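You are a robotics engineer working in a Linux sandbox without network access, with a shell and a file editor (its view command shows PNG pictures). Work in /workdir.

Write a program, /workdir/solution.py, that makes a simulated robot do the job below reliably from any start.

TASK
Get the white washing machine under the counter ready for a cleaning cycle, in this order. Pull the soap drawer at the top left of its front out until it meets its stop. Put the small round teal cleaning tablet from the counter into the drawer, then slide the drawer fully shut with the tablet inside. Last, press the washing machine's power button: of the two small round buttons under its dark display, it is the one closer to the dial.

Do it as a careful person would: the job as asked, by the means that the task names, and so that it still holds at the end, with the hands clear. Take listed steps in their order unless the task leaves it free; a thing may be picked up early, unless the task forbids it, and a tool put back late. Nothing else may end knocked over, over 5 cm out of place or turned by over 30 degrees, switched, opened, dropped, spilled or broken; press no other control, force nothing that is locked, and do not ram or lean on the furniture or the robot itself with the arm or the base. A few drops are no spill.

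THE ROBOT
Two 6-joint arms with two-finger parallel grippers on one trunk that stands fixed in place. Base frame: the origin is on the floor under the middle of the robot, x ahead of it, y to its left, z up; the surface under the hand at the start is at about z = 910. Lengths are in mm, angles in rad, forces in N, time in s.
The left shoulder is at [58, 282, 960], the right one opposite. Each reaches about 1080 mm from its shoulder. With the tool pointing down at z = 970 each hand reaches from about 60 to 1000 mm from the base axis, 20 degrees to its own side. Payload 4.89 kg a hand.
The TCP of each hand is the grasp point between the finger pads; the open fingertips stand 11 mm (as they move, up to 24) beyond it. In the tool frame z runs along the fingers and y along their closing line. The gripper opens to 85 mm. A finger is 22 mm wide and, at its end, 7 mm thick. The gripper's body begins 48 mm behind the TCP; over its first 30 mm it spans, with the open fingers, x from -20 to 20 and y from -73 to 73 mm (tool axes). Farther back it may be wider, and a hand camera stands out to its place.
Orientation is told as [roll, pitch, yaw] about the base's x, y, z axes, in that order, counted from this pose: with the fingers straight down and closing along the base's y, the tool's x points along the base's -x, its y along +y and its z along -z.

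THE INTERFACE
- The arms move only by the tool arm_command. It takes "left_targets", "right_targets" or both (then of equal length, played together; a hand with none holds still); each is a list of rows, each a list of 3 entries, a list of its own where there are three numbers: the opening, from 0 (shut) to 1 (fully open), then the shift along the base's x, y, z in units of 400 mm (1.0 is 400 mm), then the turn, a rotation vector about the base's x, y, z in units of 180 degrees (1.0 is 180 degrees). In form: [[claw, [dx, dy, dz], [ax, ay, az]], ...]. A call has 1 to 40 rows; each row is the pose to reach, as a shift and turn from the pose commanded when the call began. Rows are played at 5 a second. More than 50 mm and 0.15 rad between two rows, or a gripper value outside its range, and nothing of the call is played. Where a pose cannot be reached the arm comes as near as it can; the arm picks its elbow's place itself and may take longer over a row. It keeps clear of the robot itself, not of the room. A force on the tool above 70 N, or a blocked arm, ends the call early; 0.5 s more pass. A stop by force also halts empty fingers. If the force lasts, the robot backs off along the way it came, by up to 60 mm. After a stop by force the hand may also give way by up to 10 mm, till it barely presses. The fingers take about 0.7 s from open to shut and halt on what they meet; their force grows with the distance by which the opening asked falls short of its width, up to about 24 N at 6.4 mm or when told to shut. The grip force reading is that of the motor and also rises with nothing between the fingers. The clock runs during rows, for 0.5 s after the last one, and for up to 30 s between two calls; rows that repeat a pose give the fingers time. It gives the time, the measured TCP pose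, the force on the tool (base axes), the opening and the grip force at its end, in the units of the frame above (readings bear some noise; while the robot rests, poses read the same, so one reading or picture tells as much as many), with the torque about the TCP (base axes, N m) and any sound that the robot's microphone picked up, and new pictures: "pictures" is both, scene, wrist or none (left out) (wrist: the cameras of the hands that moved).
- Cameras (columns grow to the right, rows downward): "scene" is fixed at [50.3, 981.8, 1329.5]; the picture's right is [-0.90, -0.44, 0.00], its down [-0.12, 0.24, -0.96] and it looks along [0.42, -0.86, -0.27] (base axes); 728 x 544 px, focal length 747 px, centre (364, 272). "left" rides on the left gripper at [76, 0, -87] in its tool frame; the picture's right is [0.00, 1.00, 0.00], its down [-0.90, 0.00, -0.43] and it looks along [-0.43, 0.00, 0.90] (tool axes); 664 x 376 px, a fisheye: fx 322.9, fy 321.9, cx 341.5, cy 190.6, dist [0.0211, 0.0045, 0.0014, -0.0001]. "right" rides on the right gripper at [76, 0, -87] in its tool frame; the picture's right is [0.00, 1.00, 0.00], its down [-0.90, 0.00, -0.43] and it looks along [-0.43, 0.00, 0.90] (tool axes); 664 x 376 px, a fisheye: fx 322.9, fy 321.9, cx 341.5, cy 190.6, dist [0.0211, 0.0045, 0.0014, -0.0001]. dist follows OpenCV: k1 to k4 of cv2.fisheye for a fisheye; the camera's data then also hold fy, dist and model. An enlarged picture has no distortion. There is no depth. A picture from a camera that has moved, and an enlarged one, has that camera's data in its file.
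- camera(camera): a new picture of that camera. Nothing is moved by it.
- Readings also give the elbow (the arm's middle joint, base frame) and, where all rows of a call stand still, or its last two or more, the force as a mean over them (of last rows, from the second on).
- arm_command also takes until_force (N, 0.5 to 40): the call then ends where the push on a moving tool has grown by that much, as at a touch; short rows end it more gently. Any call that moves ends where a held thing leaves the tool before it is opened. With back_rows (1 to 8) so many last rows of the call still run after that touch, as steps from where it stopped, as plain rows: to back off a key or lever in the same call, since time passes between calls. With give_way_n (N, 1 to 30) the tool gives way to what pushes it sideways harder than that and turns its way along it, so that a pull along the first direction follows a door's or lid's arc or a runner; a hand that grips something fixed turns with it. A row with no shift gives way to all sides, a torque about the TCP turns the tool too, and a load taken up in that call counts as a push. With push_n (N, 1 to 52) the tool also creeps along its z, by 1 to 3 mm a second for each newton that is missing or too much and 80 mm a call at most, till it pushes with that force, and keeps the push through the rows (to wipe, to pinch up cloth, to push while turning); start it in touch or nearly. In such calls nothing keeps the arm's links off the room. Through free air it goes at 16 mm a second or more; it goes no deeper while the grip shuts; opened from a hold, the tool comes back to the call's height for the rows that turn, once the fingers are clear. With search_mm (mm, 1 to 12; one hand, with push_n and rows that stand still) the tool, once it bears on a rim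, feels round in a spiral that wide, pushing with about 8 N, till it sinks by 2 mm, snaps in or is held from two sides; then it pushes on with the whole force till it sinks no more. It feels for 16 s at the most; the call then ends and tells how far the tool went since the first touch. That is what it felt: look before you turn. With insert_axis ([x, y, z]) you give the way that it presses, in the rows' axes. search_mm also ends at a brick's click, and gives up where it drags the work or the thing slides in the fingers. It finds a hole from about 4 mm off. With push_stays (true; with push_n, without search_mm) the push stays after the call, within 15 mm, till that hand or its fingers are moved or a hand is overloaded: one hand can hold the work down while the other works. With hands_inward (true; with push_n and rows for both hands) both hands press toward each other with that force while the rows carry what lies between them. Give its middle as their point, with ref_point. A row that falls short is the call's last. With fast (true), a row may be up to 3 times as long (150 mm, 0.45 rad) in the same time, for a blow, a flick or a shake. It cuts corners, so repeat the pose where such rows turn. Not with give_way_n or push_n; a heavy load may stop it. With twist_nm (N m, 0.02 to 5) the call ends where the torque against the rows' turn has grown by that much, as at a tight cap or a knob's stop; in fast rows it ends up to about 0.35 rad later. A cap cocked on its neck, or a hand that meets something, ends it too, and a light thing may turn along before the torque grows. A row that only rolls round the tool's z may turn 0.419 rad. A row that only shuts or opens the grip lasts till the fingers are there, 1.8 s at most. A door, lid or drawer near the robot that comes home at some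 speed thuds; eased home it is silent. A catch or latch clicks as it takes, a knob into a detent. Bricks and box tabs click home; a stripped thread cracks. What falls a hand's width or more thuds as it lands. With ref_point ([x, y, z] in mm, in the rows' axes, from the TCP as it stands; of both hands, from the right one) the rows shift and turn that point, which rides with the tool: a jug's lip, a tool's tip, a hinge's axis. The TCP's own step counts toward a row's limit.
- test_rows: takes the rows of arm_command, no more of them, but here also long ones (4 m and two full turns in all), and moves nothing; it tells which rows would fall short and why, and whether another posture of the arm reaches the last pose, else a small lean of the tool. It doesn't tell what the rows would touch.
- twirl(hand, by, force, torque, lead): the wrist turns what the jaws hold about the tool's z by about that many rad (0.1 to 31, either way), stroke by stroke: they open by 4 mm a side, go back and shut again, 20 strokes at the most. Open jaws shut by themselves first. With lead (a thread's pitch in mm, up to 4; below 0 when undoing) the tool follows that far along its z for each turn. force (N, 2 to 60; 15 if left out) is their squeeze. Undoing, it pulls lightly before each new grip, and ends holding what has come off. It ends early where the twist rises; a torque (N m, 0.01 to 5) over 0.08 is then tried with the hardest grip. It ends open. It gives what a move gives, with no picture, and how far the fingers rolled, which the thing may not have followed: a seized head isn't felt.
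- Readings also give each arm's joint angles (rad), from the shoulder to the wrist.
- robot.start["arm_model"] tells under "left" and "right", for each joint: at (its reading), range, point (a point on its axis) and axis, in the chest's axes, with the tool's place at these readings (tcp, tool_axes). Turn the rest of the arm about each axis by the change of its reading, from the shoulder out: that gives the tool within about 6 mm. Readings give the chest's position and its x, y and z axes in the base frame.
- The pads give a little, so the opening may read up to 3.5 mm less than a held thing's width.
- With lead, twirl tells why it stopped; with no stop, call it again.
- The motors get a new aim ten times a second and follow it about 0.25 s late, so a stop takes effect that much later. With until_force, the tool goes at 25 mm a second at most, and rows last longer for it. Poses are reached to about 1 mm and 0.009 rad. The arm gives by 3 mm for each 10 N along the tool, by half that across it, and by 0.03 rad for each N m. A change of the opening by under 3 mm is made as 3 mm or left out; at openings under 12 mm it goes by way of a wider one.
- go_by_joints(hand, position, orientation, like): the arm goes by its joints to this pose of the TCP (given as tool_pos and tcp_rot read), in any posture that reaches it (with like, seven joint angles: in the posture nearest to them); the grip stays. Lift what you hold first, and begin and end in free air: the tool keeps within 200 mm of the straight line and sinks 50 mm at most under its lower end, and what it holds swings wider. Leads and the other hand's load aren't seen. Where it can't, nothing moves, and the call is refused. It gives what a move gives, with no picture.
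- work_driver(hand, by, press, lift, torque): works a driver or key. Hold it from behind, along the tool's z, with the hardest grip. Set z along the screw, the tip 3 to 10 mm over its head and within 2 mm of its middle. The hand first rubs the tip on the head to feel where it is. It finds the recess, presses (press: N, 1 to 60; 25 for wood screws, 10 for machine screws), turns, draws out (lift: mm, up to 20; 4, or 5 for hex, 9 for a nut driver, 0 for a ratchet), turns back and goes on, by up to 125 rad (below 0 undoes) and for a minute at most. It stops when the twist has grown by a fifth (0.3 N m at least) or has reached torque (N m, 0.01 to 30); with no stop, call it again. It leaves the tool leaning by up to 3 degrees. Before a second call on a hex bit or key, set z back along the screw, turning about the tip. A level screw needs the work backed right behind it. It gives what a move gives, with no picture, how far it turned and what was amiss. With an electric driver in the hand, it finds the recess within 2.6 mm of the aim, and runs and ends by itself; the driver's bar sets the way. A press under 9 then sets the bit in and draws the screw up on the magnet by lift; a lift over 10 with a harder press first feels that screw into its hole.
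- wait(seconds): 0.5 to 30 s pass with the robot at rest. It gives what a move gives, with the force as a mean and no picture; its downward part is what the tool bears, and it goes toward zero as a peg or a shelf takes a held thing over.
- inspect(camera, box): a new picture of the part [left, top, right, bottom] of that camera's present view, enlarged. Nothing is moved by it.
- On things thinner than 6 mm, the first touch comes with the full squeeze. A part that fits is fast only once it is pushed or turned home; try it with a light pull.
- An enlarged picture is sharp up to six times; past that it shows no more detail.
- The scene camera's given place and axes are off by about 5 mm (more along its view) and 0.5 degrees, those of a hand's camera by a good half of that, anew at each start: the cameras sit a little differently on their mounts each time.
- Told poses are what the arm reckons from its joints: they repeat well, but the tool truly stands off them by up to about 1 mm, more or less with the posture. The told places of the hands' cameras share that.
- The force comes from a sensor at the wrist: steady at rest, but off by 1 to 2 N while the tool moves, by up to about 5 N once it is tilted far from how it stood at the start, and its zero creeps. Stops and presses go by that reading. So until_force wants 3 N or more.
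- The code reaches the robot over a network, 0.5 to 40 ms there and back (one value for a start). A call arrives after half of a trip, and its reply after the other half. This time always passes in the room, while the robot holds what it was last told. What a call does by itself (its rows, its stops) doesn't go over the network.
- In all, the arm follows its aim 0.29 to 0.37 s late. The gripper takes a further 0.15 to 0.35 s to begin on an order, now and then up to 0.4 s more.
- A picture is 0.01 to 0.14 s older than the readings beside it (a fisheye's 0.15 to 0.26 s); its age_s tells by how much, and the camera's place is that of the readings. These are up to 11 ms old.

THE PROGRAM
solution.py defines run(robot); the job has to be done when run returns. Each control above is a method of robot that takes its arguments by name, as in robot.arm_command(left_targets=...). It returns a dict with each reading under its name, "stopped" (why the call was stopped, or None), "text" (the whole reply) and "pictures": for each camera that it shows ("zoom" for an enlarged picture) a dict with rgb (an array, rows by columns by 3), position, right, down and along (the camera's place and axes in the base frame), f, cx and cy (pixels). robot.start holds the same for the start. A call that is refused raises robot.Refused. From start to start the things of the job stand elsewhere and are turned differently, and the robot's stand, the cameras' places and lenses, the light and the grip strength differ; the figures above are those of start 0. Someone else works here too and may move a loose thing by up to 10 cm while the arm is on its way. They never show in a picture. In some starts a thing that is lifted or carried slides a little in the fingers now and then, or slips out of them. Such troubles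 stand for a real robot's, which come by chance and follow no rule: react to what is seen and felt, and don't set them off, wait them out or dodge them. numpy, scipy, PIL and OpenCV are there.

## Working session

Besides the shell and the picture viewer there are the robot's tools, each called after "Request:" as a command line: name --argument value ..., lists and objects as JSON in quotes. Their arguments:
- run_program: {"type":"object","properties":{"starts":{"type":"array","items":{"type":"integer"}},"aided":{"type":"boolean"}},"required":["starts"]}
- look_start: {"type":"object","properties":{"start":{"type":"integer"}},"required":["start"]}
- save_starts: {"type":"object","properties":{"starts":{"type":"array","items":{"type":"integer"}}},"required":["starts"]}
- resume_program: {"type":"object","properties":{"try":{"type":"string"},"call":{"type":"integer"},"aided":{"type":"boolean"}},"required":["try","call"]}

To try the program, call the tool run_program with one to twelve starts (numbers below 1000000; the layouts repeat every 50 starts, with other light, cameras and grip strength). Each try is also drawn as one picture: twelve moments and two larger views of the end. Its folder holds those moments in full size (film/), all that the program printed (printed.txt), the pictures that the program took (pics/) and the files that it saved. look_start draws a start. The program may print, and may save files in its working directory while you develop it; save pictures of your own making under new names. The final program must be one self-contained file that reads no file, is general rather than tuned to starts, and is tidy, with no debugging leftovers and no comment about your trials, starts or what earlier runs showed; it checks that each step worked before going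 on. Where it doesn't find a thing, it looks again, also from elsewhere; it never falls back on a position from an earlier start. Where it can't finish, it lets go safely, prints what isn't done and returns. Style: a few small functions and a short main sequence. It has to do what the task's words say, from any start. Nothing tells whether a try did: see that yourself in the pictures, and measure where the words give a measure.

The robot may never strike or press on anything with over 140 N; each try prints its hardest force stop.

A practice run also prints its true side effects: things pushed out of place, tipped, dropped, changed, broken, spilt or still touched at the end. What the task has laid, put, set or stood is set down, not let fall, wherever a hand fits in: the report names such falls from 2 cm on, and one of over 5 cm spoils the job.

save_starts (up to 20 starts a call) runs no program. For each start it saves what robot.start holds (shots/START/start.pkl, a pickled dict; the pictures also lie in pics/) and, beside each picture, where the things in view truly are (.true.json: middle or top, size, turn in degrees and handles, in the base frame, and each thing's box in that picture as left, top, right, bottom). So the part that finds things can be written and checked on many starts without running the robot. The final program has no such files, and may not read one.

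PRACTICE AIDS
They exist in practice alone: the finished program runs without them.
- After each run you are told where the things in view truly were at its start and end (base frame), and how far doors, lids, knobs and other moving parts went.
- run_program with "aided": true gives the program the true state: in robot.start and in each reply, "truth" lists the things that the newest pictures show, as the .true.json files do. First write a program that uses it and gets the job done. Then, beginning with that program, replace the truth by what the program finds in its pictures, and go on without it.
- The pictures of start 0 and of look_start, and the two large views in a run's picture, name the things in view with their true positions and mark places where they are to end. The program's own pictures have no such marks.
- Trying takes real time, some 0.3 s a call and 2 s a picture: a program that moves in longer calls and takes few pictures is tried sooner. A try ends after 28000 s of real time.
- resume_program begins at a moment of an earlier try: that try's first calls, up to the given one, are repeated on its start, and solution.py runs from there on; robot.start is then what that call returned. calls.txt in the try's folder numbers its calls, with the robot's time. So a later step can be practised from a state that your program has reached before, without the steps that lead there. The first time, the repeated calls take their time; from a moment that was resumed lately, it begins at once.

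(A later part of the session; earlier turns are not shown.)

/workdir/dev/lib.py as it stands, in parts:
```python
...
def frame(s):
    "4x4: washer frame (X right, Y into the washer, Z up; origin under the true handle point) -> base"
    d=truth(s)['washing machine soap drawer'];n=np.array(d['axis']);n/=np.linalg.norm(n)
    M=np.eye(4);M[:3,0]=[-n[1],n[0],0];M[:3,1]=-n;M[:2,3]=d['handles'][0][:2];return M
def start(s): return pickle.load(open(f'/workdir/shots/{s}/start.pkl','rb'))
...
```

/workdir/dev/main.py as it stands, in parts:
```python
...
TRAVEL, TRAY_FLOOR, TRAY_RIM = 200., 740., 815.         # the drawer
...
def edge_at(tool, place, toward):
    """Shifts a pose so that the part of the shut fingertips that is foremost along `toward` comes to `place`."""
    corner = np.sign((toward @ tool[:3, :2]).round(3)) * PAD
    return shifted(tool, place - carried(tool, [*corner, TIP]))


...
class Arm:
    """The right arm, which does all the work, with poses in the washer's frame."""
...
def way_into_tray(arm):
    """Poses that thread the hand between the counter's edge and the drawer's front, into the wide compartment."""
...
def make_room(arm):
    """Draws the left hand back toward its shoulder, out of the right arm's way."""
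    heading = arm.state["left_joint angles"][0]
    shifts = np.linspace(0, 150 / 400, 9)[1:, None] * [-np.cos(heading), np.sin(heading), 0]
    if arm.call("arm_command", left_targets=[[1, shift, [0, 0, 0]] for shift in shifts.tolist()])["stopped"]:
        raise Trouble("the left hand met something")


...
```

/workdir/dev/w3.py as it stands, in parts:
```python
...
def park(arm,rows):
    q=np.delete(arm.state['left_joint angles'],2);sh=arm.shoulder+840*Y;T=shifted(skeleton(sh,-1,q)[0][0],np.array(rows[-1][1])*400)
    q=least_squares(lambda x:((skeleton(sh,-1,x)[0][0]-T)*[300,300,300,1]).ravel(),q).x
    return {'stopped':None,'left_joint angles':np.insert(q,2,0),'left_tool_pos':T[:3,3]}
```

Request:
run_program --starts '[448,433,418,406,408,412,420,434]'

```text
start 448: the program ran to its end; ended at 109 s after 50 calls; force stops 0; side effects: none; picture: runs/025_start448/film.png
truly, at the start (base frame, mm): washing machine soap drawer middle [978.0, -50.0, 770.0], slid to 0.0 (shut 0.0, open 200.0); cleaning tablet middle [903.0, 14.0, 913.0], turned 110.0 degrees; washing machine power button middle [681.0, -229.0, 760.0], slid to -0.0 (shut 0.0, open 2.0); baby bib middle [410.0, 309.0, 1356.0], its own corners [[350.0, 349.0, 1318.0], [447.0, 256.0, 1310.0], [481.0, 266.0, 1343.0], [370.0, 375.0, 1333.0]], 26% lying open; duster middle [616.0, 104.0, 1317.0], its own corners [[532.0, 164.0, 1228.0], [663.0, 32.0, 1233.0], [700.0, 56.0, 1221.0], [560.0, 174.0, 1228.0]], 18% lying open; flannel middle [693.0, -369.0, 913.0], its own corners [[669.0, -180.0, 913.0], [509.0, -386.0, 913.0], [715.0, -550.0, 913.0], [874.0, -344.0, 913.0]], 100% lying open; wool sock middle [385.0, 503.0, 1393.0], its own corners [[330.0, 541.0, 1379.0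], [430.0, 452.0, 1323.0], [421.0, 492.0, 1364.0], [371.0, 542.0, 1354.0]], 24% lying open; hand towel middle [648.0, 413.0, 1368.0], its own corners [[522.0, 520.0, 1238.0], [741.0, 306.0, 1215.0], [773.0, 304.0, 1243.0], [550.0, 524.0, 1219.0]], 11% lying open; washing machine start button middle [607.0, -303.0, 760.0], slid to -0.0 (shut 0.0, open 2.0)
truly, at the end (base frame, mm): washing machine soap drawer middle [978.0, -50.0, 770.0], slid to -0.0 (shut 0.0, open 200.0); cleaning tablet middle [1029.0, -21.0, 744.0], turned 120.0 degrees; washing machine power button middle [681.0, -229.0, 760.0], slid to -0.0 (shut 0.0, open 2.0); baby bib middle [410.0, 309.0, 1356.0], its own corners [[350.0, 349.0, 1318.0], [447.0, 256.0, 1310.0], [481.0, 266.0, 1343.0], [370.0, 375.0, 1333.0]], 26% lying open; washing machine program dial middle [785.0, -113.0, 776.0], turned to 0.0 degrees (shut 0.0, open 315.0); washing machine start button middle [607.0, -303.0, 760.0], slid to -0.0 (shut 0.0, open 2.0); flannel middle [693.0, -369.0, 913.0], its own corners [[669.0, -180.0, 913.0], [509.0, -386.0, 913.0], [715.0, -550.0, 913.0], [874.0, -344.0, 913.0]], 100% lying open; wool sock middle [385.0, 503.0, 1393.0], its own corners [[330.0, 541.0, 1379.0], [430.0, 452.0, 1323.0], [421.0, 492.0, 1364.0], [371.0, 542.0, 1354.0]], 24% lying open; duster middle [616.0, 104.0, 1317.0], its own corners [[532.0, 164.0, 1228.0], [663.0, 32.0, 1233.0], [700.0, 56.0, 1221.0], [560.0, 174.0, 1228.0]], 18% lying open
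truly, parts that move: washing machine soap drawer slides from 0 (shut) to 200 (open) mm: 0 at the start, 0 to 200 on the way, -0 at the end; washing machine power button slides from 0 (shut) to 2 (open) mm: -0 at the start, -0 to 1.3 on the way, -0 at the end; washing machine start button slides from 0 (shut) to 2 (open) mm: -0 at the start, -0 to -0 on the way, -0 at the end; washing machine program dial turns from 0 (shut) to 315 (open) degrees: 0 at the start, 0 to 0 on the way, 0 at the end; washing machine door turns from 0 (shut) to 130 (open) degrees: 0 at the start, 0 to 0 on the way, 0 at the end; radio volume knob turns from 0 (shut) to 270 (open) degrees: 0 at the start, 0 to 0 on the way, 0 at the end; radio tuning knob turns from 0 (shut) to 270 (open) degrees: 0 at the start, 0 to 0 on the way, 0 at the end; tumble dryer water tank slides from 0 (shut) to 200 (open) mm: 0 at the start, 0 to 0 on the way, 0 at the end
The tablet is in the shut drawer and the washing machine is switched on.

start 433: the program ran to its end; ended at 114 s after 50 calls; force stops 0; side effects: none; picture: runs/025_start433/film.png
truly, at the start (base frame, mm): washing machine soap drawer middle [907.0, -121.0, 770.0], slid to 0.0 (shut 0.0, open 200.0); cleaning tablet middle [895.0, -334.0, 913.0], turned 19.0 degrees; duster middle [545.0, 33.0, 1317.0], its own corners [[462.0, 93.0, 1228.0], [592.0, -39.0, 1233.0], [629.0, -15.0, 1221.0], [489.0, 103.0, 1228.0]], 18% lying open; baby bib middle [340.0, 239.0, 1356.0], its own corners [[279.0, 278.0, 1318.0], [376.0, 185.0, 1310.0], [410.0, 195.0, 1343.0], [299.0, 304.0, 1333.0]], 26% lying open; flannel middle [623.0, -440.0, 913.0], its own corners [[598.0, -251.0, 913.0], [438.0, -457.0, 913.0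], [644.0, -620.0, 913.0], [804.0, -415.0, 913.0]], 100% lying open; hand towel middle [577.0, 342.0, 1368.0], its own corners [[451.0, 450.0, 1238.0], [670.0, 235.0, 1215.0], [702.0, 233.0, 1243.0], [479.0, 454.0, 1219.0]], 11% lying open; wool sock middle [314.0, 432.0, 1393.0], its own corners [[259.0, 470.0, 1379.0], [360.0, 381.0, 1323.0], [350.0, 421.0, 1364.0], [300.0, 472.0, 1354.0]], 24% lying open; towel warmer door middle [415.0, -798.0, 1109.0], turned to 0.0 degrees (shut 0.0, open 110.0); radio tuning knob middle [843.0, -657.0, 966.0], turned to 0.0 degrees (shut 0.0, open 270.0); radio volume knob middle [876.0, -624.0, 966.0], turned to 0.0 degrees (shut 0.0, open 270.0)
truly, at the end (base frame, mm): washing machine soap drawer middle [907.0, -121.0, 770.0], slid to -0.0 (shut 0.0, open 200.0); washing machine power button middle [611.0, -299.0, 760.0], slid to -0.0 (shut 0.0, open 2.0); baby bib middle [340.0, 239.0, 1356.0], its own corners [[279.0, 278.0, 1318.0], [376.0, 185.0, 1310.0], [410.0, 195.0, 1343.0], [299.0, 304.0, 1333.0]], 26% lying open; washing machine program dial middle [715.0, -184.0, 776.0], turned to 0.0 degrees (shut 0.0, open 315.0); wool sock middle [314.0, 432.0, 1393.0], its own corners [[259.0, 470.0, 1379.0], [360.0, 381.0, 1323.0], [350.0, 421.0, 1364.0], [300.0, 472.0, 1354.0]], 24% lying open; washing machine start button middle [537.0, -374.0, 760.0], slid to -0.0 (shut 0.0, open 2.0); duster middle [545.0, 33.0, 1317.0], its own corners [[462.0, 93.0, 1228.0], [592.0, -39.0, 1233.0], [629.0, -15.0, 1221.0], [489.0, 103.0, 1228.0]], 18% lying open; flannel middle [623.0, -440.0, 913.0], its own corners [[598.0, -251.0, 913.0], [438.0, -457.0, 913.0], [644.0, -620.0, 913.0], [804.0, -415.0, 913.0]], 100% lying open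; hand towel middle [577.0, 342.0, 1368.0], its own corners [[451.0, 450.0, 1238.0], [670.0, 235.0, 1215.0], [702.0, 233.0, 1243.0], [479.0, 454.0, 1219.0]], 11% lying open
truly, parts that move: washing machine soap drawer slides from 0 (shut) to 200 (open) mm: 0 at the start, 0 to 200 on the way, -0 at the end; towel warmer door turns from 0 (shut) to 110 (open) degrees: 0 at the start, 0 to 0 on the way, 0 at the end; radio tuning knob turns from 0 (shut) to 270 (open) degrees: 0 at the start, 0 to 0 on the way, 0 at the end; radio volume knob turns from 0 (shut) to 270 (open) degrees: 0 at the start, 0 to 0 on the way, 0 at the end; washing machine program dial turns from 0 (shut) to 315 (open) degrees: 0 at the start, 0 to 0 on the way, 0 at the end; washing machine power button slides from 0 (shut) to 2 (open) mm: -0 at the start, -0 to 1.2 on the way, -0 at the end; washing machine start button slides from 0 (shut) to 2 (open) mm: -0 at the start, -0 to -0 on the way, -0 at the end; washing machine door turns from 0 (shut) to 130 (open) degrees: 0 at the start, 0 to 0 on the way, 0 at the end
The tablet is in the shut drawer and the washing machine is switched on.

start 418: the program ran to its end; ended at 115 s after 50 calls; force stops 0; side effects: none; picture: runs/025_start418/film.png
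truly, at the start (base frame, mm): washing machine soap drawer middle [907.0, -121.0, 770.0], slid to 0.0 (shut 0.0, open 200.0); cleaning tablet middle [824.0, -382.0, 913.0], turned -82.0 degrees; baby bib middle [340.0, 239.0, 1356.0], its own corners [[279.0, 278.0, 1318.0], [376.0, 185.0, 1310.0], [410.0, 195.0, 1343.0], [299.0, 304.0, 1333.0]], 26% lying open; duster middle [545.0, 33.0, 1317.0], its own corners [[462.0, 93.0, 1228.0], [592.0, -39.0, 1233.0], [629.0, -15.0, 1221.0], [489.0, 103.0, 1228.0]], 18% lying open; flannel middle [623.0, -440.0, 913.0], its own corners [[598.0, -251.0, 913.0], [438.0, -457.0, 913.0], [644.0, -620.0, 913.0], [804.0, -415.0, 913.0]], 100% lying open; hand towel middle [577.0, 342.0, 1368.0], its own corners [[451.0, 450.0, 1238.0], [670.0, 235.0, 1215.0], [702.0, 233.0, 1243.0], [479.0, 454.0, 1219.0]], 11% lying open; wool sock middle [314.0, 432.0, 1393.0], its own corners [[259.0, 470.0, 1379.0], [360.0, 381.0, 1323.0], [350.0, 421.0, 1364.0], [300.0, 472.0, 1354.0]], 24% lying open; tumble dryer water tank middle [429.0, -558.0, 768.0], slid to 0.0 (shut 0.0, open 200.0); towel warmer door middle [415.0, -798.0, 1109.0], turned to 0.0 degrees (shut 0.0, open 110.0); radio tuning knob middle [843.0, -657.0, 966.0], turned to 0.0 degrees (shut 0.0, open 270.0); wool sock middle [296.0, -683.0, 913.0], its own corners [[208.0, -690.0, 913.0], [281.0, -809.0, 913.0], [403.0, -603.0, 913.0], [354.0, -551.0, 913.0]], 100% lying open; radio volume knob middle [876.0, -624.0, 966.0], turned to 0.0 degrees (shut 0.0, open 270.0); dosing cup middle [945.0, -365.0, 940.0], turned -135.0 degrees
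truly, at the end (base frame, mm): washing machine soap drawer middle [907.0, -121.0, 770.0], slid to -0.0 (shut 0.0, open 200.0); cleaning tablet middle [957.0, -92.0, 744.0], turned -90.0 degrees; washing machine power button middle [611.0, -299.0, 760.0], slid to -0.0 (shut 0.0, open 2.0); baby bib middle [340.0, 239.0, 1356.0], its own corners [[279.0, 278.0, 1318.0], [376.0, 185.0, 1310.0], [410.0, 195.0, 1343.0], [299.0, 304.0, 1333.0]], 26% lying open; washing machine program dial middle [715.0, -184.0, 776.0], turned to 0.0 degrees (shut 0.0, open 315.0); wool sock middle [314.0, 432.0, 1393.0], its own corners [[259.0, 470.0, 1379.0], [360.0, 381.0, 1323.0], [350.0, 421.0, 1364.0], [300.0, 472.0, 1354.0]], 24% lying open; washing machine start button middle [537.0, -374.0, 760.0], slid to -0.0 (shut 0.0, open 2.0); duster middle [545.0, 33.0, 1317.0], its own corners [[462.0, 93.0, 1228.0], [592.0, -39.0, 1233.0], [629.0, -15.0, 1221.0], [489.0, 103.0, 1228.0]], 18% lying open; flannel middle [623.0, -440.0, 913.0], its own corners [[598.0, -251.0, 913.0], [438.0, -457.0, 913.0], [644.0, -620.0, 913.0], [804.0, -415.0, 913.0]], 100% lying open; hand towel middle [577.0, 342.0, 1368.0], its own corners [[451.0, 450.0, 1238.0], [670.0, 235.0, 1215.0], [702.0, 233.0, 1243.0], [479.0, 454.0, 1219.0]], 11% lying open
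truly, parts that move: washing machine soap drawer slides from 0 (shut) to 200 (open) mm: 0 at the start, 0 to 200 on the way, -0 at the end; tumble dryer water tank slides from 0 (shut) to 200 (open) mm: 0 at the start, 0 to 0 on the way, 0 at the end; towel warmer door turns from 0 (shut) to 110 (open) degrees: 0 at the start, 0 to 0 on the way, 0 at the end; radio tuning knob turns from 0 (shut) to 270 (open) degrees: 0 at the start, 0 to 0 on the way, 0 at the end; radio volume knob turns from 0 (shut) to 270 (open) degrees: 0 at the start, 0 to 0 on the way, 0 at the end; washing machine program dial turns from 0 (shut) to 315 (open) degrees: 0 at the start, 0 to 0 on the way, 0 at the end; washing machine power button slides from 0 (shut) to 2 (open) mm: -0 at the start, -0 to 1.3 on the way, -0 at the end; washing machine start button slides from 0 (shut) to 2 (open) mm: -0 at the start, -0 to -0 on the way, -0 at the end
The tablet is in the shut drawer and the washing machine is switched on.

start 406: the program ran to its end; ended at 114 s after 51 calls; force stops 0; side effects: none; picture: runs/025_start406/film.png
truly, at the start (base frame, mm): washing machine soap drawer middle [907.0, -121.0, 770.0], slid to 0.0 (shut 0.0, open 200.0); cleaning tablet middle [797.0, -505.0, 913.0], turned -32.0 degrees; washing machine power button middle [611.0, -299.0, 760.0], slid to -0.0 (shut 0.0, open 2.0); flannel middle [623.0, -440.0, 913.0], its own corners [[598.0, -251.0, 913.0], [438.0, -457.0, 913.0], [644.0, -620.0, 913.0], [804.0, -415.0, 913.0]], 100% lying open; washing machine start button middle [537.0, -374.0, 760.0], slid to -0.0 (shut 0.0, open 2.0); baby bib middle [339.0, 239.0, 1356.0], its own corners [[279.0, 278.0, 1318.0],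 [376.0, 185.0, 1310.0], [410.0, 195.0, 1343.0], [299.0, 304.0, 1333.0]], 25% lying open; tumble dryer water tank middle [429.0, -558.0, 768.0], slid to 0.0 (shut 0.0, open 200.0); towel warmer door middle [415.0, -798.0, 1109.0], turned to 0.0 degrees (shut 0.0, open 110.0); duster middle [545.0, 33.0, 1317.0], its own corners [[462.0, 93.0, 1228.0], [592.0, -39.0, 1233.0], [629.0, -15.0, 1221.0], [489.0, 103.0, 1228.0]], 18% lying open
truly, at the end (base frame, mm): washing machine soap drawer middle [907.0, -121.0, 770.0], slid to -0.0 (shut 0.0, open 200.0); washing machine power button middle [611.0, -299.0, 760.0], slid to -0.0 (shut 0.0, open 2.0); washing machine program dial middle [715.0, -184.0, 776.0], turned to 0.0 degrees (shut 0.0, open 315.0); washing machine start button middle [537.0, -374.0, 760.0], slid to -0.0 (shut 0.0, open 2.0); flannel middle [623.0, -440.0, 913.0], its own corners [[598.0, -251.0, 913.0], [438.0, -457.0, 913.0], [644.0, -620.0, 913.0], [804.0, -415.0, 913.0]], 100% lying open; duster middle [545.0, 33.0, 1317.0], its own corners [[462.0, 93.0, 1228.0], [592.0, -39.0, 1233.0], [629.0, -15.0, 1221.0], [489.0, 103.0, 1228.0]], 18% lying open
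truly, parts that move: washing machine soap drawer slides from 0 (shut) to 200 (open) mm: 0 at the start, 0 to 200 on the way, -0 at the end; washing machine power button slides from 0 (shut) to 2 (open) mm: -0 at the start, -0 to 1.3 on the way, -0 at the end; washing machine start button slides from 0 (shut) to 2 (open) mm: -0 at the start, -0 to -0 on the way, -0 at the end; tumble dryer water tank slides from 0 (shut) to 200 (open) mm: 0 at the start, 0 to 0 on the way, 0 at the end; towel warmer door turns from 0 (shut) to 110 (open) degrees: 0 at the start, 0 to 0 on the way, 0 at the end; washing machine program dial turns from 0 (shut) to 315 (open) degrees: 0 at the start, 0 to 0 on the way, 0 at the end; washing machine door turns from 0 (shut) to 130 (open) degrees: 0 at the start, 0 to 0 on the way, 0 at the end; radio volume knob turns from 0 (shut) to 270 (open) degrees: 0 at the start, 0 to 0 on the way, 0 at the end
The tablet is in the shut drawer and the washing machine is switched on.

start 408: the program ran to its end; ended at 118 s after 51 calls; force stops 0; side effects: none; picture: runs/025_start408/film.png
truly, at the start (base frame, mm): washing machine soap drawer middle [907.0, -121.0, 770.0], slid to 0.0 (shut 0.0, open 200.0); cleaning tablet middle [820.0, -474.0, 913.0], turned -149.0 degrees; washing machine power button middle [611.0, -299.0, 760.0], slid to -0.0 (shut 0.0, open 2.0); flannel middle [623.0, -440.0, 913.0], its own corners [[598.0, -251.0, 913.0], [438.0, -457.0, 913.0], [644.0, -620.0, 913.0], [804.0, -415.0, 913.0]], 100% lying open; duster middle [545.0, 33.0, 1317.0], its own corners [[462.0, 93.0, 1228.0], [592.0, -39.0, 1233.0], [629.0, -15.0, 1221.0], [489.0, 103.0, 1228.0]], 18% lying open; baby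 bib middle [339.0, 239.0, 1356.0], its own corners [[279.0, 278.0, 1318.0], [376.0, 185.0, 1310.0], [410.0, 195.0, 1343.0], [299.0, 304.0, 1333.0]], 25% lying open; washing machine start button middle [537.0, -374.0, 760.0], slid to -0.0 (shut 0.0, open 2.0)
truly, at the end (base frame, mm): washing machine soap drawer middle [907.0, -121.0, 770.0], slid to 0.0 (shut 0.0, open 200.0); washing machine power button middle [611.0, -299.0, 760.0], slid to -0.0 (shut 0.0, open 2.0); washing machine program dial middle [715.0, -184.0, 776.0], turned to 0.0 degrees (shut 0.0, open 315.0); washing machine start button middle [537.0, -374.0, 760.0], slid to -0.0 (shut 0.0, open 2.0); flannel middle [623.0, -440.0, 913.0], its own corners [[598.0, -251.0, 913.0], [438.0, -457.0, 913.0], [644.0, -620.0, 913.0], [804.0, -415.0, 913.0]], 100% lying open; baby bib middle [339.0, 239.0, 1356.0], its own corners [[279.0, 278.0, 1318.0], [376.0, 185.0, 1310.0], [410.0, 195.0, 1343.0], [299.0, 304.0, 1333.0]], 25% lying open; duster middle [545.0, 33.0, 1317.0], its own corners [[462.0, 93.0, 1228.0], [592.0, -39.0, 1233.0], [629.0, -15.0, 1221.0], [489.0, 103.0, 1228.0]], 18% lying open
truly, parts that move: washing machine soap drawer slides from 0 (shut) to 200 (open) mm: 0 at the start, 0 to 200 on the way, 0 at the end; washing machine power button slides from 0 (shut) to 2 (open) mm: -0 at the start, -0 to 1.8 on the way, -0 at the end; washing machine start button slides from 0 (shut) to 2 (open) mm: -0 at the start, -0 to -0 on the way, -0 at the end; washing machine program dial turns from 0 (shut) to 315 (open) degrees: 0 at the start, 0 to 0 on the way, 0 at the end; washing machine door turns from 0 (shut) to 130 (open) degrees: 0 at the start, 0 to 0 on the way, 0 at the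 end; radio volume knob turns from 0 (shut) to 270 (open) degrees: 0 at the start, 0 to 0 on the way, 0 at the end; radio tuning knob turns from 0 (shut) to 270 (open) degrees: 0 at the start, 0 to 0 on the way, 0 at the end; tumble dryer water tank slides from 0 (shut) to 200 (open) mm: 0 at the start, 0 to 0 on the way, 0 at the end
The tablet is in the shut drawer and the washing machine is switched on.

start 412: the program ran to its end; ended at 123 s after 55 calls; force stops 0; side effects: none; picture: runs/025_start412/film.png
truly, at the start (base frame, mm): washing machine soap drawer middle [907.0, -121.0, 770.0], slid to 0.0 (shut 0.0, open 200.0); cleaning tablet middle [833.0, -488.0, 913.0], turned 52.0 degrees; washing machine power button middle [611.0, -299.0, 760.0], slid to -0.0 (shut 0.0, open 2.0); duster middle [545.0, 33.0, 1317.0], its own corners [[462.0, 93.0, 1228.0], [592.0, -39.0, 1233.0], [629.0, -15.0, 1221.0], [489.0, 103.0, 1228.0]], 18% lying open; baby bib middle [340.0, 239.0, 1356.0], its own corners [[279.0, 278.0, 1318.0], [376.0, 185.0, 1310.0], [410.0, 195.0, 1343.0], [299.0, 304.0, 1333.0]], 26% lying open; hand towel middle [577.0, 342.0, 1368.0], its own corners [[451.0, 450.0, 1238.0], [670.0, 235.0, 1215.0], [702.0, 233.0, 1243.0], [479.0, 454.0, 1219.0]], 11% lying open; flannel middle [623.0, -440.0, 913.0], its own corners [[598.0, -251.0, 913.0], [438.0, -457.0, 913.0], [644.0, -620.0, 913.0], [804.0, -415.0, 913.0]], 100% lying open; washing machine start button middle [537.0, -374.0, 760.0], slid to -0.0 (shut 0.0, open 2.0)
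truly, at the end (base frame, mm): washing machine soap drawer middle [907.0, -121.0, 770.0], slid to -0.0 (shut 0.0, open 200.0); cleaning tablet middle [959.0, -90.0, 744.0], turned 41.0 degrees; washing machine power button middle [611.0, -299.0, 760.0], slid to -0.0 (shut 0.0, open 2.0); baby bib middle [340.0, 239.0, 1356.0], its own corners [[279.0, 278.0, 1318.0], [376.0, 185.0, 1310.0], [410.0, 195.0, 1343.0], [299.0, 304.0, 1333.0]], 26% lying open; washing machine program dial middle [715.0, -184.0, 776.0], turned to 0.0 degrees (shut 0.0, open 315.0); washing machine start button middle [537.0, -374.0, 760.0], slid to -0.0 (shut 0.0, open 2.0); duster middle [545.0, 33.0, 1317.0], its own corners [[462.0, 93.0, 1228.0], [592.0, -39.0, 1233.0], [629.0, -15.0, 1221.0], [489.0, 103.0, 1228.0]], 18% lying open; flannel middle [623.0, -440.0, 913.0], its own corners [[598.0, -251.0, 913.0], [438.0, -457.0, 913.0], [644.0, -620.0, 913.0], [804.0, -415.0, 913.0]], 100% lying open; hand towel middle [577.0, 342.0, 1368.0], its own corners [[451.0, 450.0, 1238.0], [670.0, 235.0, 1215.0], [702.0, 233.0, 1243.0], [479.0, 454.0, 1219.0]], 11% lying open
truly, parts that move: washing machine soap drawer slides from 0 (shut) to 200 (open) mm: 0 at the start, 0 to 200 on the way, -0 at the end; washing machine power button slides from 0 (shut) to 2 (open) mm: -0 at the start, -0 to 1.4 on the way, -0 at the end; washing machine start button slides from 0 (shut) to 2 (open) mm: -0 at the start, -0 to -0 on the way, -0 at the end; washing machine program dial turns from 0 (shut) to 315 (open) degrees: 0 at the start, 0 to 0 on the way, 0 at the end; washing machine door turns from 0 (shut) to 130 (open) degrees: 0 at the start, 0 to 0 on the way, 0 at the end; radio volume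 knob turns from 0 (shut) to 270 (open) degrees: 0 at the start, 0 to 0 on the way, 0 at the end; radio tuning knob turns from 0 (shut) to 270 (open) degrees: 0 at the start, 0 to 0 on the way, 0 at the end; towel warmer door turns from 0 (shut) to 110 (open) degrees: 0 at the start, 0 to 0 on the way, 0 at the end
The tablet is in the shut drawer and the washing machine is switched on.

start 420: the program ran to its end; ended at 110 s after 50 calls; force stops 0; side effects: none; picture: runs/025_start420/film.png
truly, at the start (base frame, mm): washing machine soap drawer middle [1013.0, -86.0, 770.0], slid to 0.0 (shut 0.0, open 200.0); cleaning tablet middle [944.0, -101.0, 913.0], turned -173.0 degrees; washing machine power button middle [717.0, -264.0, 760.0], slid to -0.0 (shut 0.0, open 2.0); baby bib middle [446.0, 274.0, 1356.0], its own corners [[385.0, 314.0, 1318.0], [482.0, 221.0, 1310.0], [516.0, 231.0, 1343.0], [405.0, 339.0, 1333.0]], 26% lying open; duster middle [651.0, 68.0, 1317.0], its own corners [[568.0, 129.0, 1228.0], [698.0, -3.0, 1233.0], [735.0, 21.0, 1221.0], [595.0, 139.0, 1228.0]], 18% lying open; wool sock middle [420.0, 468.0, 1393.0], its own corners [[366.0, 505.0, 1379.0], [466.0, 416.0, 1323.0], [456.0, 456.0, 1364.0], [406.0, 507.0, 1354.0]], 24% lying open; flannel middle [729.0, -405.0, 913.0], its own corners [[704.0, -216.0, 913.0], [544.0, -421.0, 913.0], [750.0, -585.0, 913.0], [910.0, -379.0, 913.0]], 100% lying open; hand towel middle [683.0, 377.0, 1368.0], its own corners [[557.0, 485.0, 1238.0], [776.0, 270.0, 1215.0], [808.0, 268.0, 1243.0], [585.0, 489.0, 1219.0]], 11% lying open
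truly, at the end (base frame, mm): washing machine soap drawer middle [1013.0, -86.0, 770.0], slid to 0.0 (shut 0.0, open 200.0); cleaning tablet middle [1068.0, -51.0, 744.0], turned -176.0 degrees; washing machine power button middle [717.0, -264.0, 760.0], slid to -0.0 (shut 0.0, open 2.0); baby bib middle [446.0, 274.0, 1356.0], its own corners [[385.0, 314.0, 1318.0], [482.0, 221.0, 1310.0], [516.0, 231.0, 1343.0], [405.0, 339.0, 1333.0]], 26% lying open; washing machine program dial middle [821.0, -149.0, 776.0], turned to 0.0 degrees (shut 0.0, open 315.0); washing machine start button middle [643.0, -338.0, 760.0], slid to -0.0 (shut 0.0, open 2.0); flannel middle [729.0, -405.0, 913.0], its own corners [[704.0, -216.0, 913.0], [544.0, -421.0, 913.0], [750.0, -585.0, 913.0], [910.0, -379.0, 913.0]], 100% lying open; wool sock middle [420.0, 468.0, 1393.0], its own corners [[366.0, 505.0, 1379.0], [466.0, 416.0, 1323.0], [456.0, 456.0, 1364.0], [406.0, 507.0, 1354.0]], 24% lying open; duster middle [651.0, 68.0, 1317.0], its own corners [[568.0, 129.0, 1228.0], [698.0, -3.0, 1233.0], [735.0, 21.0, 1221.0], [595.0, 139.0, 1228.0]], 18% lying open
truly, parts that move: washing machine soap drawer slides from 0 (shut) to 200 (open) mm: 0 at the start, 0 to 200 on the way, 0 at the end; washing machine power button slides from 0 (shut) to 2 (open) mm: -0 at the start, -0 to 1.8 on the way, -0 at the end; washing machine program dial turns from 0 (shut) to 315 (open) degrees: 0 at the start, 0 to 0 on the way, 0 at the end; washing machine start button slides from 0 (shut) to 2 (open) mm: -0 at the start, -0 to -0 on the way, -0 at the end; washing machine door turns from 0 (shut) to 130 (open) degrees: 0 at the start, 0 to 0 on the way, 0 at the end; radio volume knob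 turns from 0 (shut) to 270 (open) degrees: 0 at the start, 0 to 0 on the way, 0 at the end; radio tuning knob turns from 0 (shut) to 270 (open) degrees: 0 at the start, 0 to 0 on the way, 0 at the end; tumble dryer water tank slides from 0 (shut) to 200 (open) mm: 0 at the start, 0 to 0 on the way, 0 at the end
The tablet is in the shut drawer and the washing machine is switched on.

start 434: the program ran to its end; ended at 112 s after 52 calls; force stops 0; side effects: none; picture: runs/025_start434/film.png
truly, at the start (base frame, mm): washing machine soap drawer middle [942.0, -86.0, 770.0], slid to 0.0 (shut 0.0, open 200.0); cleaning tablet middle [813.0, -191.0, 913.0], turned 26.0 degrees; washing machine power button middle [646.0, -264.0, 760.0], slid to -0.0 (shut 0.0, open 2.0); baby bib middle [375.0, 274.0, 1356.0], its own corners [[314.0, 314.0, 1318.0], [412.0, 221.0, 1310.0], [446.0, 231.0, 1343.0], [334.0, 339.0, 1333.0]], 27% lying open; duster middle [581.0, 68.0, 1317.0], its own corners [[497.0, 129.0, 1228.0], [627.0, -3.0, 1233.0], [664.0, 21.0, 1221.0], [524.0, 139.0, 1228.0]], 18% lying open; flannel middle [658.0, -405.0, 913.0], its own corners [[633.0, -216.0, 913.0], [474.0, -421.0, 913.0], [679.0, -585.0, 913.0], [839.0, -380.0, 913.0]], 100% lying open; hand towel middle [613.0, 377.0, 1368.0], its own corners [[486.0, 485.0, 1238.0], [705.0, 270.0, 1215.0], [738.0, 268.0, 1243.0], [515.0, 489.0, 1219.0]], 11% lying open; washing machine start button middle [572.0, -338.0, 760.0], slid to -0.0 (shut 0.0, open 2.0); towel warmer door middle [450.0, -762.0, 1109.0], turned to 0.0 degrees (shut 0.0, open 110.0)
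truly, at the end (base frame, mm): washing machine soap drawer middle [942.0, -86.0, 770.0], slid to 0.0 (shut 0.0, open 200.0); washing machine power button middle [646.0, -264.0, 760.0], slid to -0.0 (shut 0.0, open 2.0); baby bib middle [375.0, 274.0, 1356.0], its own corners [[314.0, 314.0, 1318.0], [412.0, 221.0, 1310.0], [446.0, 231.0, 1343.0], [334.0, 339.0, 1333.0]], 26% lying open; washing machine program dial middle [750.0, -149.0, 776.0], turned to 0.0 degrees (shut 0.0, open 315.0); washing machine start button middle [572.0, -338.0, 760.0], slid to -0.0 (shut 0.0, open 2.0); flannel middle [658.0, -405.0, 913.0], its own corners [[633.0, -216.0, 913.0], [474.0, -421.0, 913.0], [679.0, -585.0, 913.0], [839.0, -380.0, 913.0]], 100% lying open; duster middle [581.0, 68.0, 1317.0], its own corners [[497.0, 129.0, 1228.0], [627.0, -3.0, 1233.0], [664.0, 21.0, 1221.0], [524.0, 139.0, 1228.0]], 18% lying open; hand towel middle [613.0, 377.0, 1368.0], its own corners [[486.0, 485.0, 1238.0], [705.0, 270.0, 1215.0], [738.0, 268.0, 1243.0], [515.0, 489.0, 1219.0]], 11% lying open
truly, parts that move: washing machine soap drawer slides from 0 (shut) to 200 (open) mm: 0 at the start, 0 to 200 on the way, 0 at the end; washing machine power button slides from 0 (shut) to 2 (open) mm: -0 at the start, -0 to 1.5 on the way, -0 at the end; washing machine start button slides from 0 (shut) to 2 (open) mm: -0 at the start, -0 to -0 on the way, -0 at the end; towel warmer door turns from 0 (shut) to 110 (open) degrees: 0 at the start, 0 to 0 on the way, 0 at the end; washing machine program dial turns from 0 (shut) to 315 (open) degrees: 0 at the start, 0 to 0 on the way, 0 at the end; washing machine door turns from 0 (shut) to 130 (open) degrees: 0 at the start, 0 to 0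 on the way, 0 at the end; radio volume knob turns from 0 (shut) to 270 (open) degrees: 0 at the start, 0 to 0 on the way, 0 at the end; radio tuning knob turns from 0 (shut) to 270 (open) degrees: 0 at the start, 0 to 0 on the way, 0 at the end
The tablet is in the shut drawer and the washing machine is switched on.
```

```bash
cd /workdir/dev; python3 sm.py 025; grep -hE "leant|hardest|blocked|short" ../runs/02[45]*/log.txt; python3 -c "
import lib
m=lib.start(0)['arm_model']['right']
print(m['range'])
"
```

```text
406 take@42,-8,758 open@45,-208,755 err(-3.6,-0.5,0.1°) t(360,294) t(361,300) g[lean 8 h 8 el 1.16] t(357,301) come@356,300,933 t(358,301) via1 lay_@-48,-80,769 t(-55,-77) shut@42,-3,758:click btn[341.0, 759.5] pres@340,-5,761:click | The tablet is in the shut draw
408 take@42,-7,757 open@42,-209,758 err(-0.6,0.7,-0.0°) t(315,287) t(317,290) g[lean 0 h 0 el 1.16] t(318,292) come@318,292,934 t(318,291) via0 lay_@-48,-81,768 t(-58,-83) shut@42,-3,758:click btn[343.0, 759.5] pres@341,-5,761:click | The tablet is in the shut draw
412 take@4,1,-6 open@41,-209,755 err(-0.1,0.3,0.0°) t- t- t(318,308) t(314,311) g[lean 0 h 0 el 1.08] t(317,310) come@317,310,932 t(317,311) via1 lay_@-49,-80,767 t(-55,-83) shut@42,-4,759:click btn[340.0, 761.0] pres@339,-5,762:click | The tablet is in the shut draw
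418 take@42,-18,758 open@48,-209,755 err(1.5,-1.8,0.3°) t(243,225) t(245,226) g[lean 0 h 0 el 1.14] t(247,226) come@246,226,932 t(246,227) via0 lay_@-49,-80,766 t(-54,-84) shut@42,-4,759:click btn[344.0, 760.5] pres@342,-6,761:click | The tablet is in the shut draw
420 take@42,-5,758 open@41,-209,756 err(-3.3,0.8,0.0°) t(71,67) t(70,66) g[lean 16 h 180 el 0.53] t(70,68) come@74,67,935 t(70,67) via0 t(-54,-80) shut@42,-3,759:click btn[341.0, 761.5] pres@339,-4,761:click | The tablet is in the shut draw
433 take@42,-2,758:head pan, tilt: [-0.026, 0.902] open@40,-209,757:head pan, tilt: [-0.026, 0.902] err(-0.4,-0.0,0.1°) t(164,241) t(164,243) g[lean 0 h 0 el 0.76] t(165,243) come@165,244,933:head pan, tilt: [-0.026, 0.902] t(164,244) via0 lay_@-49,-81,768:head pan, tilt: [-0.026, 0.902] t(-53,-84) shut@42,-4,758:head pan, tilt: [-0.026, 0.902] click btn[344.0, 760.5] pres@343,-6,762:head pan, tilt: [-0.026, 0.902] click | The tablet is in the shut draw
434 take@42,-9,758 open@43,-209,755 err(-2.5,0.4,0.2°) t- t(170,84) t(173,86) g[lean 0 h 0 el 1.04] t(174,86) come@174,86,933 t(172,86) via0 lay_@-48,-80,767 t(-55,-83) shut@42,-4,759:click btn[346.5, 759.0] pres@345,-5,762:click | The tablet is in the shut draw
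448 take@42,-4,757 open@43,-208,757 err(2.1,0.8,-0.0°) t(8,0) t(11,4) g[lean 16 h 170 el 0.5] t(11,6) come@14,5,935 t(12,6) via0 t(-55,-82) shut@42,-4,758:click btn[345.0, 760.0] pres@344,-5,762:click | The tablet is in the shut draw
[[-2.96706, 2.96706], [-1.65806, 1.95477], [0.0, 0.0], [0.03491, 2.86234], [-1.15192, 4.76475], [-2.96706, 2.96706], [-3.05433, 3.05433]]
```

View /workdir/runs/025_start412/film.png

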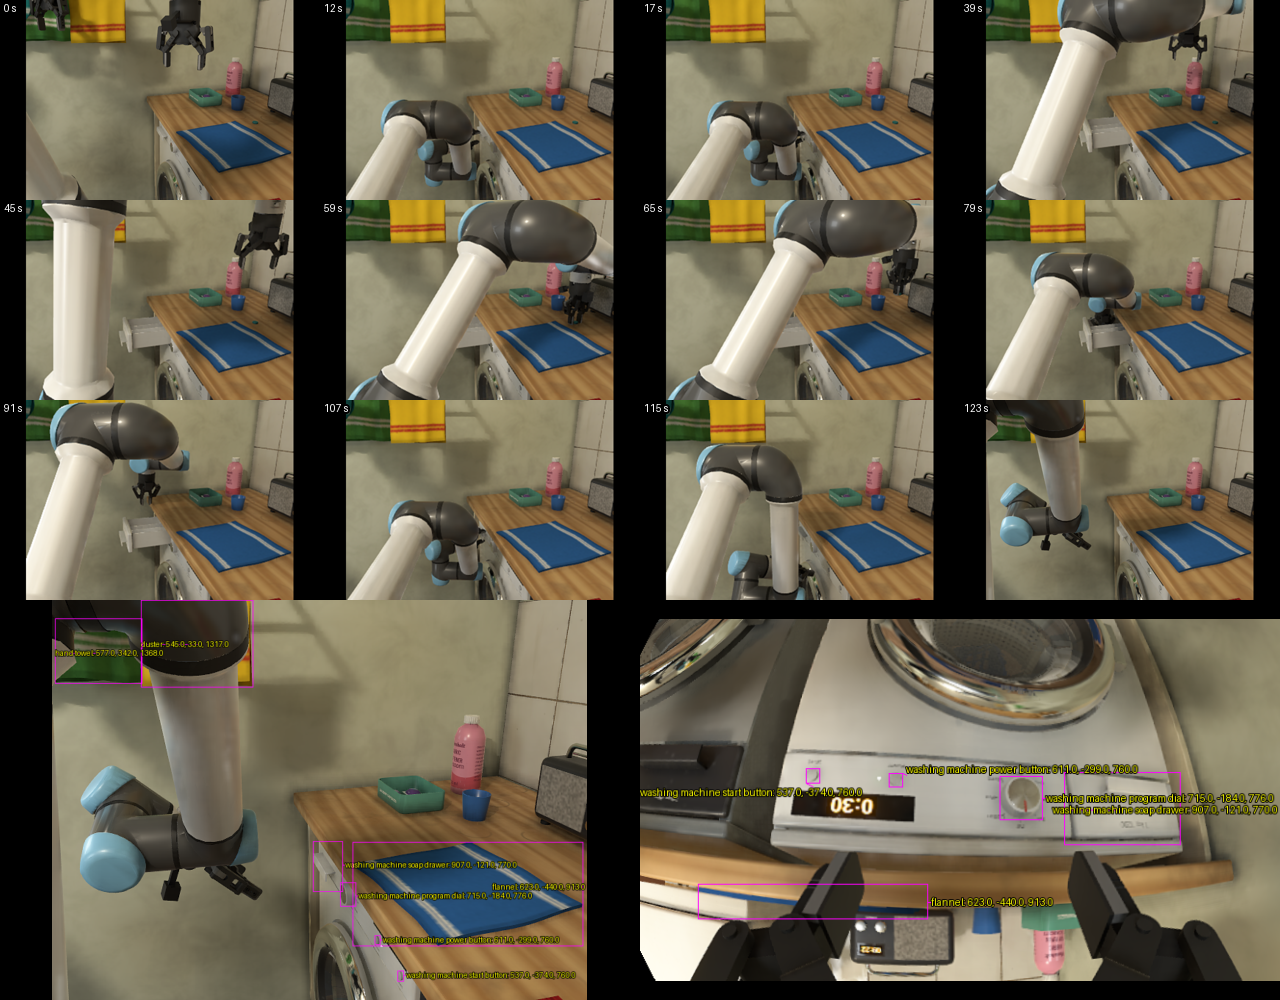

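```bash
cd /workdir/runs; grep -E "take_handle|open_drawer" 025_start412/log.txt; for s in 420 448; do echo $s; grep -E "lay_tablet|lies_in" 025_start$s/log.txt; done; cat 025_start412/printed.txt
```

```text
11 open_drawer 16 [ 42.8 -63.4 758.2] F [-2. -2. -1.] o 45.2 
12 open_drawer 2 [ 42.6 -29.2 757.6] F [-1. -3. -1.] o 45.2 
15 take_handle 16 [ 4.190e+01 -6.000e-01  7.583e+02] F [-2. -3. -2.] o 45.2 row 13 (right hand): TOUCH
16 take_handle 1 [ 42.   -4.2 758.2] F [-2. -2. -2.] o 45.2 
17 take_handle 3 [ 42.1  -4.9 756.4] F [-3. -2. -1.] o 26.1 g41.5 
19 open_drawer 7 [ 41.6 -38.4 756.1] F [-1. -0. -5.] o 25.7 
27 open_drawer 39 [  41.2 -209.3  754.8] F [-2.  0. -1.] o 24.2 row 37 (right hand): TOUCH
28 open_drawer 1 [  42.  -209.3  754.7] F [-2.  4. -1.] o 24.2 
30 open_drawer 3 [  42.  -209.3  754.7] F [-2. -2. -1.] o 45.6 
31 open_drawer 2 [  62.6 -256.2  755.4] F [-2. -2. -1.] o 45.6 
420
59 lay_tablet 2 [  78.1    8.9 1017.6] F [-0. -0.  1.] o 20.4 
62 lay_tablet 12 [ -37.  -110.4  851.2] F [-0. -0.  0.] o 20.4 
69 lay_tablet 29 [-47.9 -81.  778.7] F [-0. -0.  1.] o 20.4 
69 lay_tablet 1 [-47.6 -81.  779.8] F [-0. -1.  1.] o 20.4 
71 lay_tablet 3 [-47.6 -81.  779.9] F [-0. -0.  1.] o 28.1 
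80 lay_tablet 36 [ 18.4 -71.8 946.3] F [-0. -1.  0.] o 28.1 
81 lies_in_drawer 1 [ 18.1 -71.8 947.2] F [-0. -1.  1.] o 28.1 
  lies_in_drawer True 0.0s
448
56 lay_tablet 2 [  77.     9.1 1017.1] F [-0.  1.  1.] o 19.6 
59 lay_tablet 12 [ -38.3 -111.   851. ] F [0. 0. 1.] o 19.6 
66 lay_tablet 34 [-49.6 -80.3 768.2] F [0. 0. 3.] o 19.6 
67 lay_tablet 1 [-49.6 -80.3 768.2] F [-0.  0.  1.] o 19.6 
69 lay_tablet 3 [-49.6 -80.3 768.1] F [-0. -0.  1.] o 28.4 
78 lay_tablet 38 [ 16.9 -71.9 946.8] F [-0.  0.  0.] o 28.4 
79 lies_in_drawer 1 [ 16.8 -72.  946.7] F [-0.  0.  0.] o 28.4 
  lies_in_drawer True 0.0s
The tablet is in the shut drawer and the washing machine is switched on.
```

```bash
cd /workdir/dev; export OMP_NUM_THREADS=1 OPENBLAS_NUM_THREADS=1; cat > y3.py <<'E'
from main import *;import lib,fake,w3
class R:
    class Refused(Exception): pass
    def __init__(S,s): S.start=lib.start(s)
    def arm_command(S,left_targets): return w3.park(S.arm,left_targets)
out=[]
for s in range(50):
    r=R(s);arm=r.arm=Arm(r);arm.frame=lib.frame(s);make_room(arm)
    w=way_into_tray(arm);low=w[-1][:3,3]-edge_at(w[-1],[0,0,0],-Z)[:3,3]
    if low[2]>TRAY_FLOOR-3: out.append((s,round(low[2]-TRAY_FLOOR)))
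print(out)
E
python3 y3.py; cd ..; cp dev/main.py solution.py; python3 -m pyflakes solution.py 2>&1 | head; awk 'length>120' solution.py | wc -l; grep -nE "open\(|print\(|import " solution.py; md5sum solution.py
```

```text
[(20, 12), (21, 0), (30, 20), (38, 12), (39, 0), (40, 0), (48, 0)]
python3.13: No module named pyflakes
0
2:import itertools
4:import cv2
5:import numpy as np
6:from scipy.ndimage import distance_transform_edt, map_coordinates
7:from scipy.optimize import least_squares
8:from scipy.signal import fftconvolve
9:from scipy.sparse.csgraph import dijkstra
10:from scipy.spatial.transform import Rotation
838:            print(f"Stopped, as {trouble}. Not done: {', '.join(name for name, _ in steps[number:])}.")
840:    print("The tablet is in the shut drawer and the washing machine is switched on.")
6816dce7abc477f0248bcceac59bed52  solution.py
```

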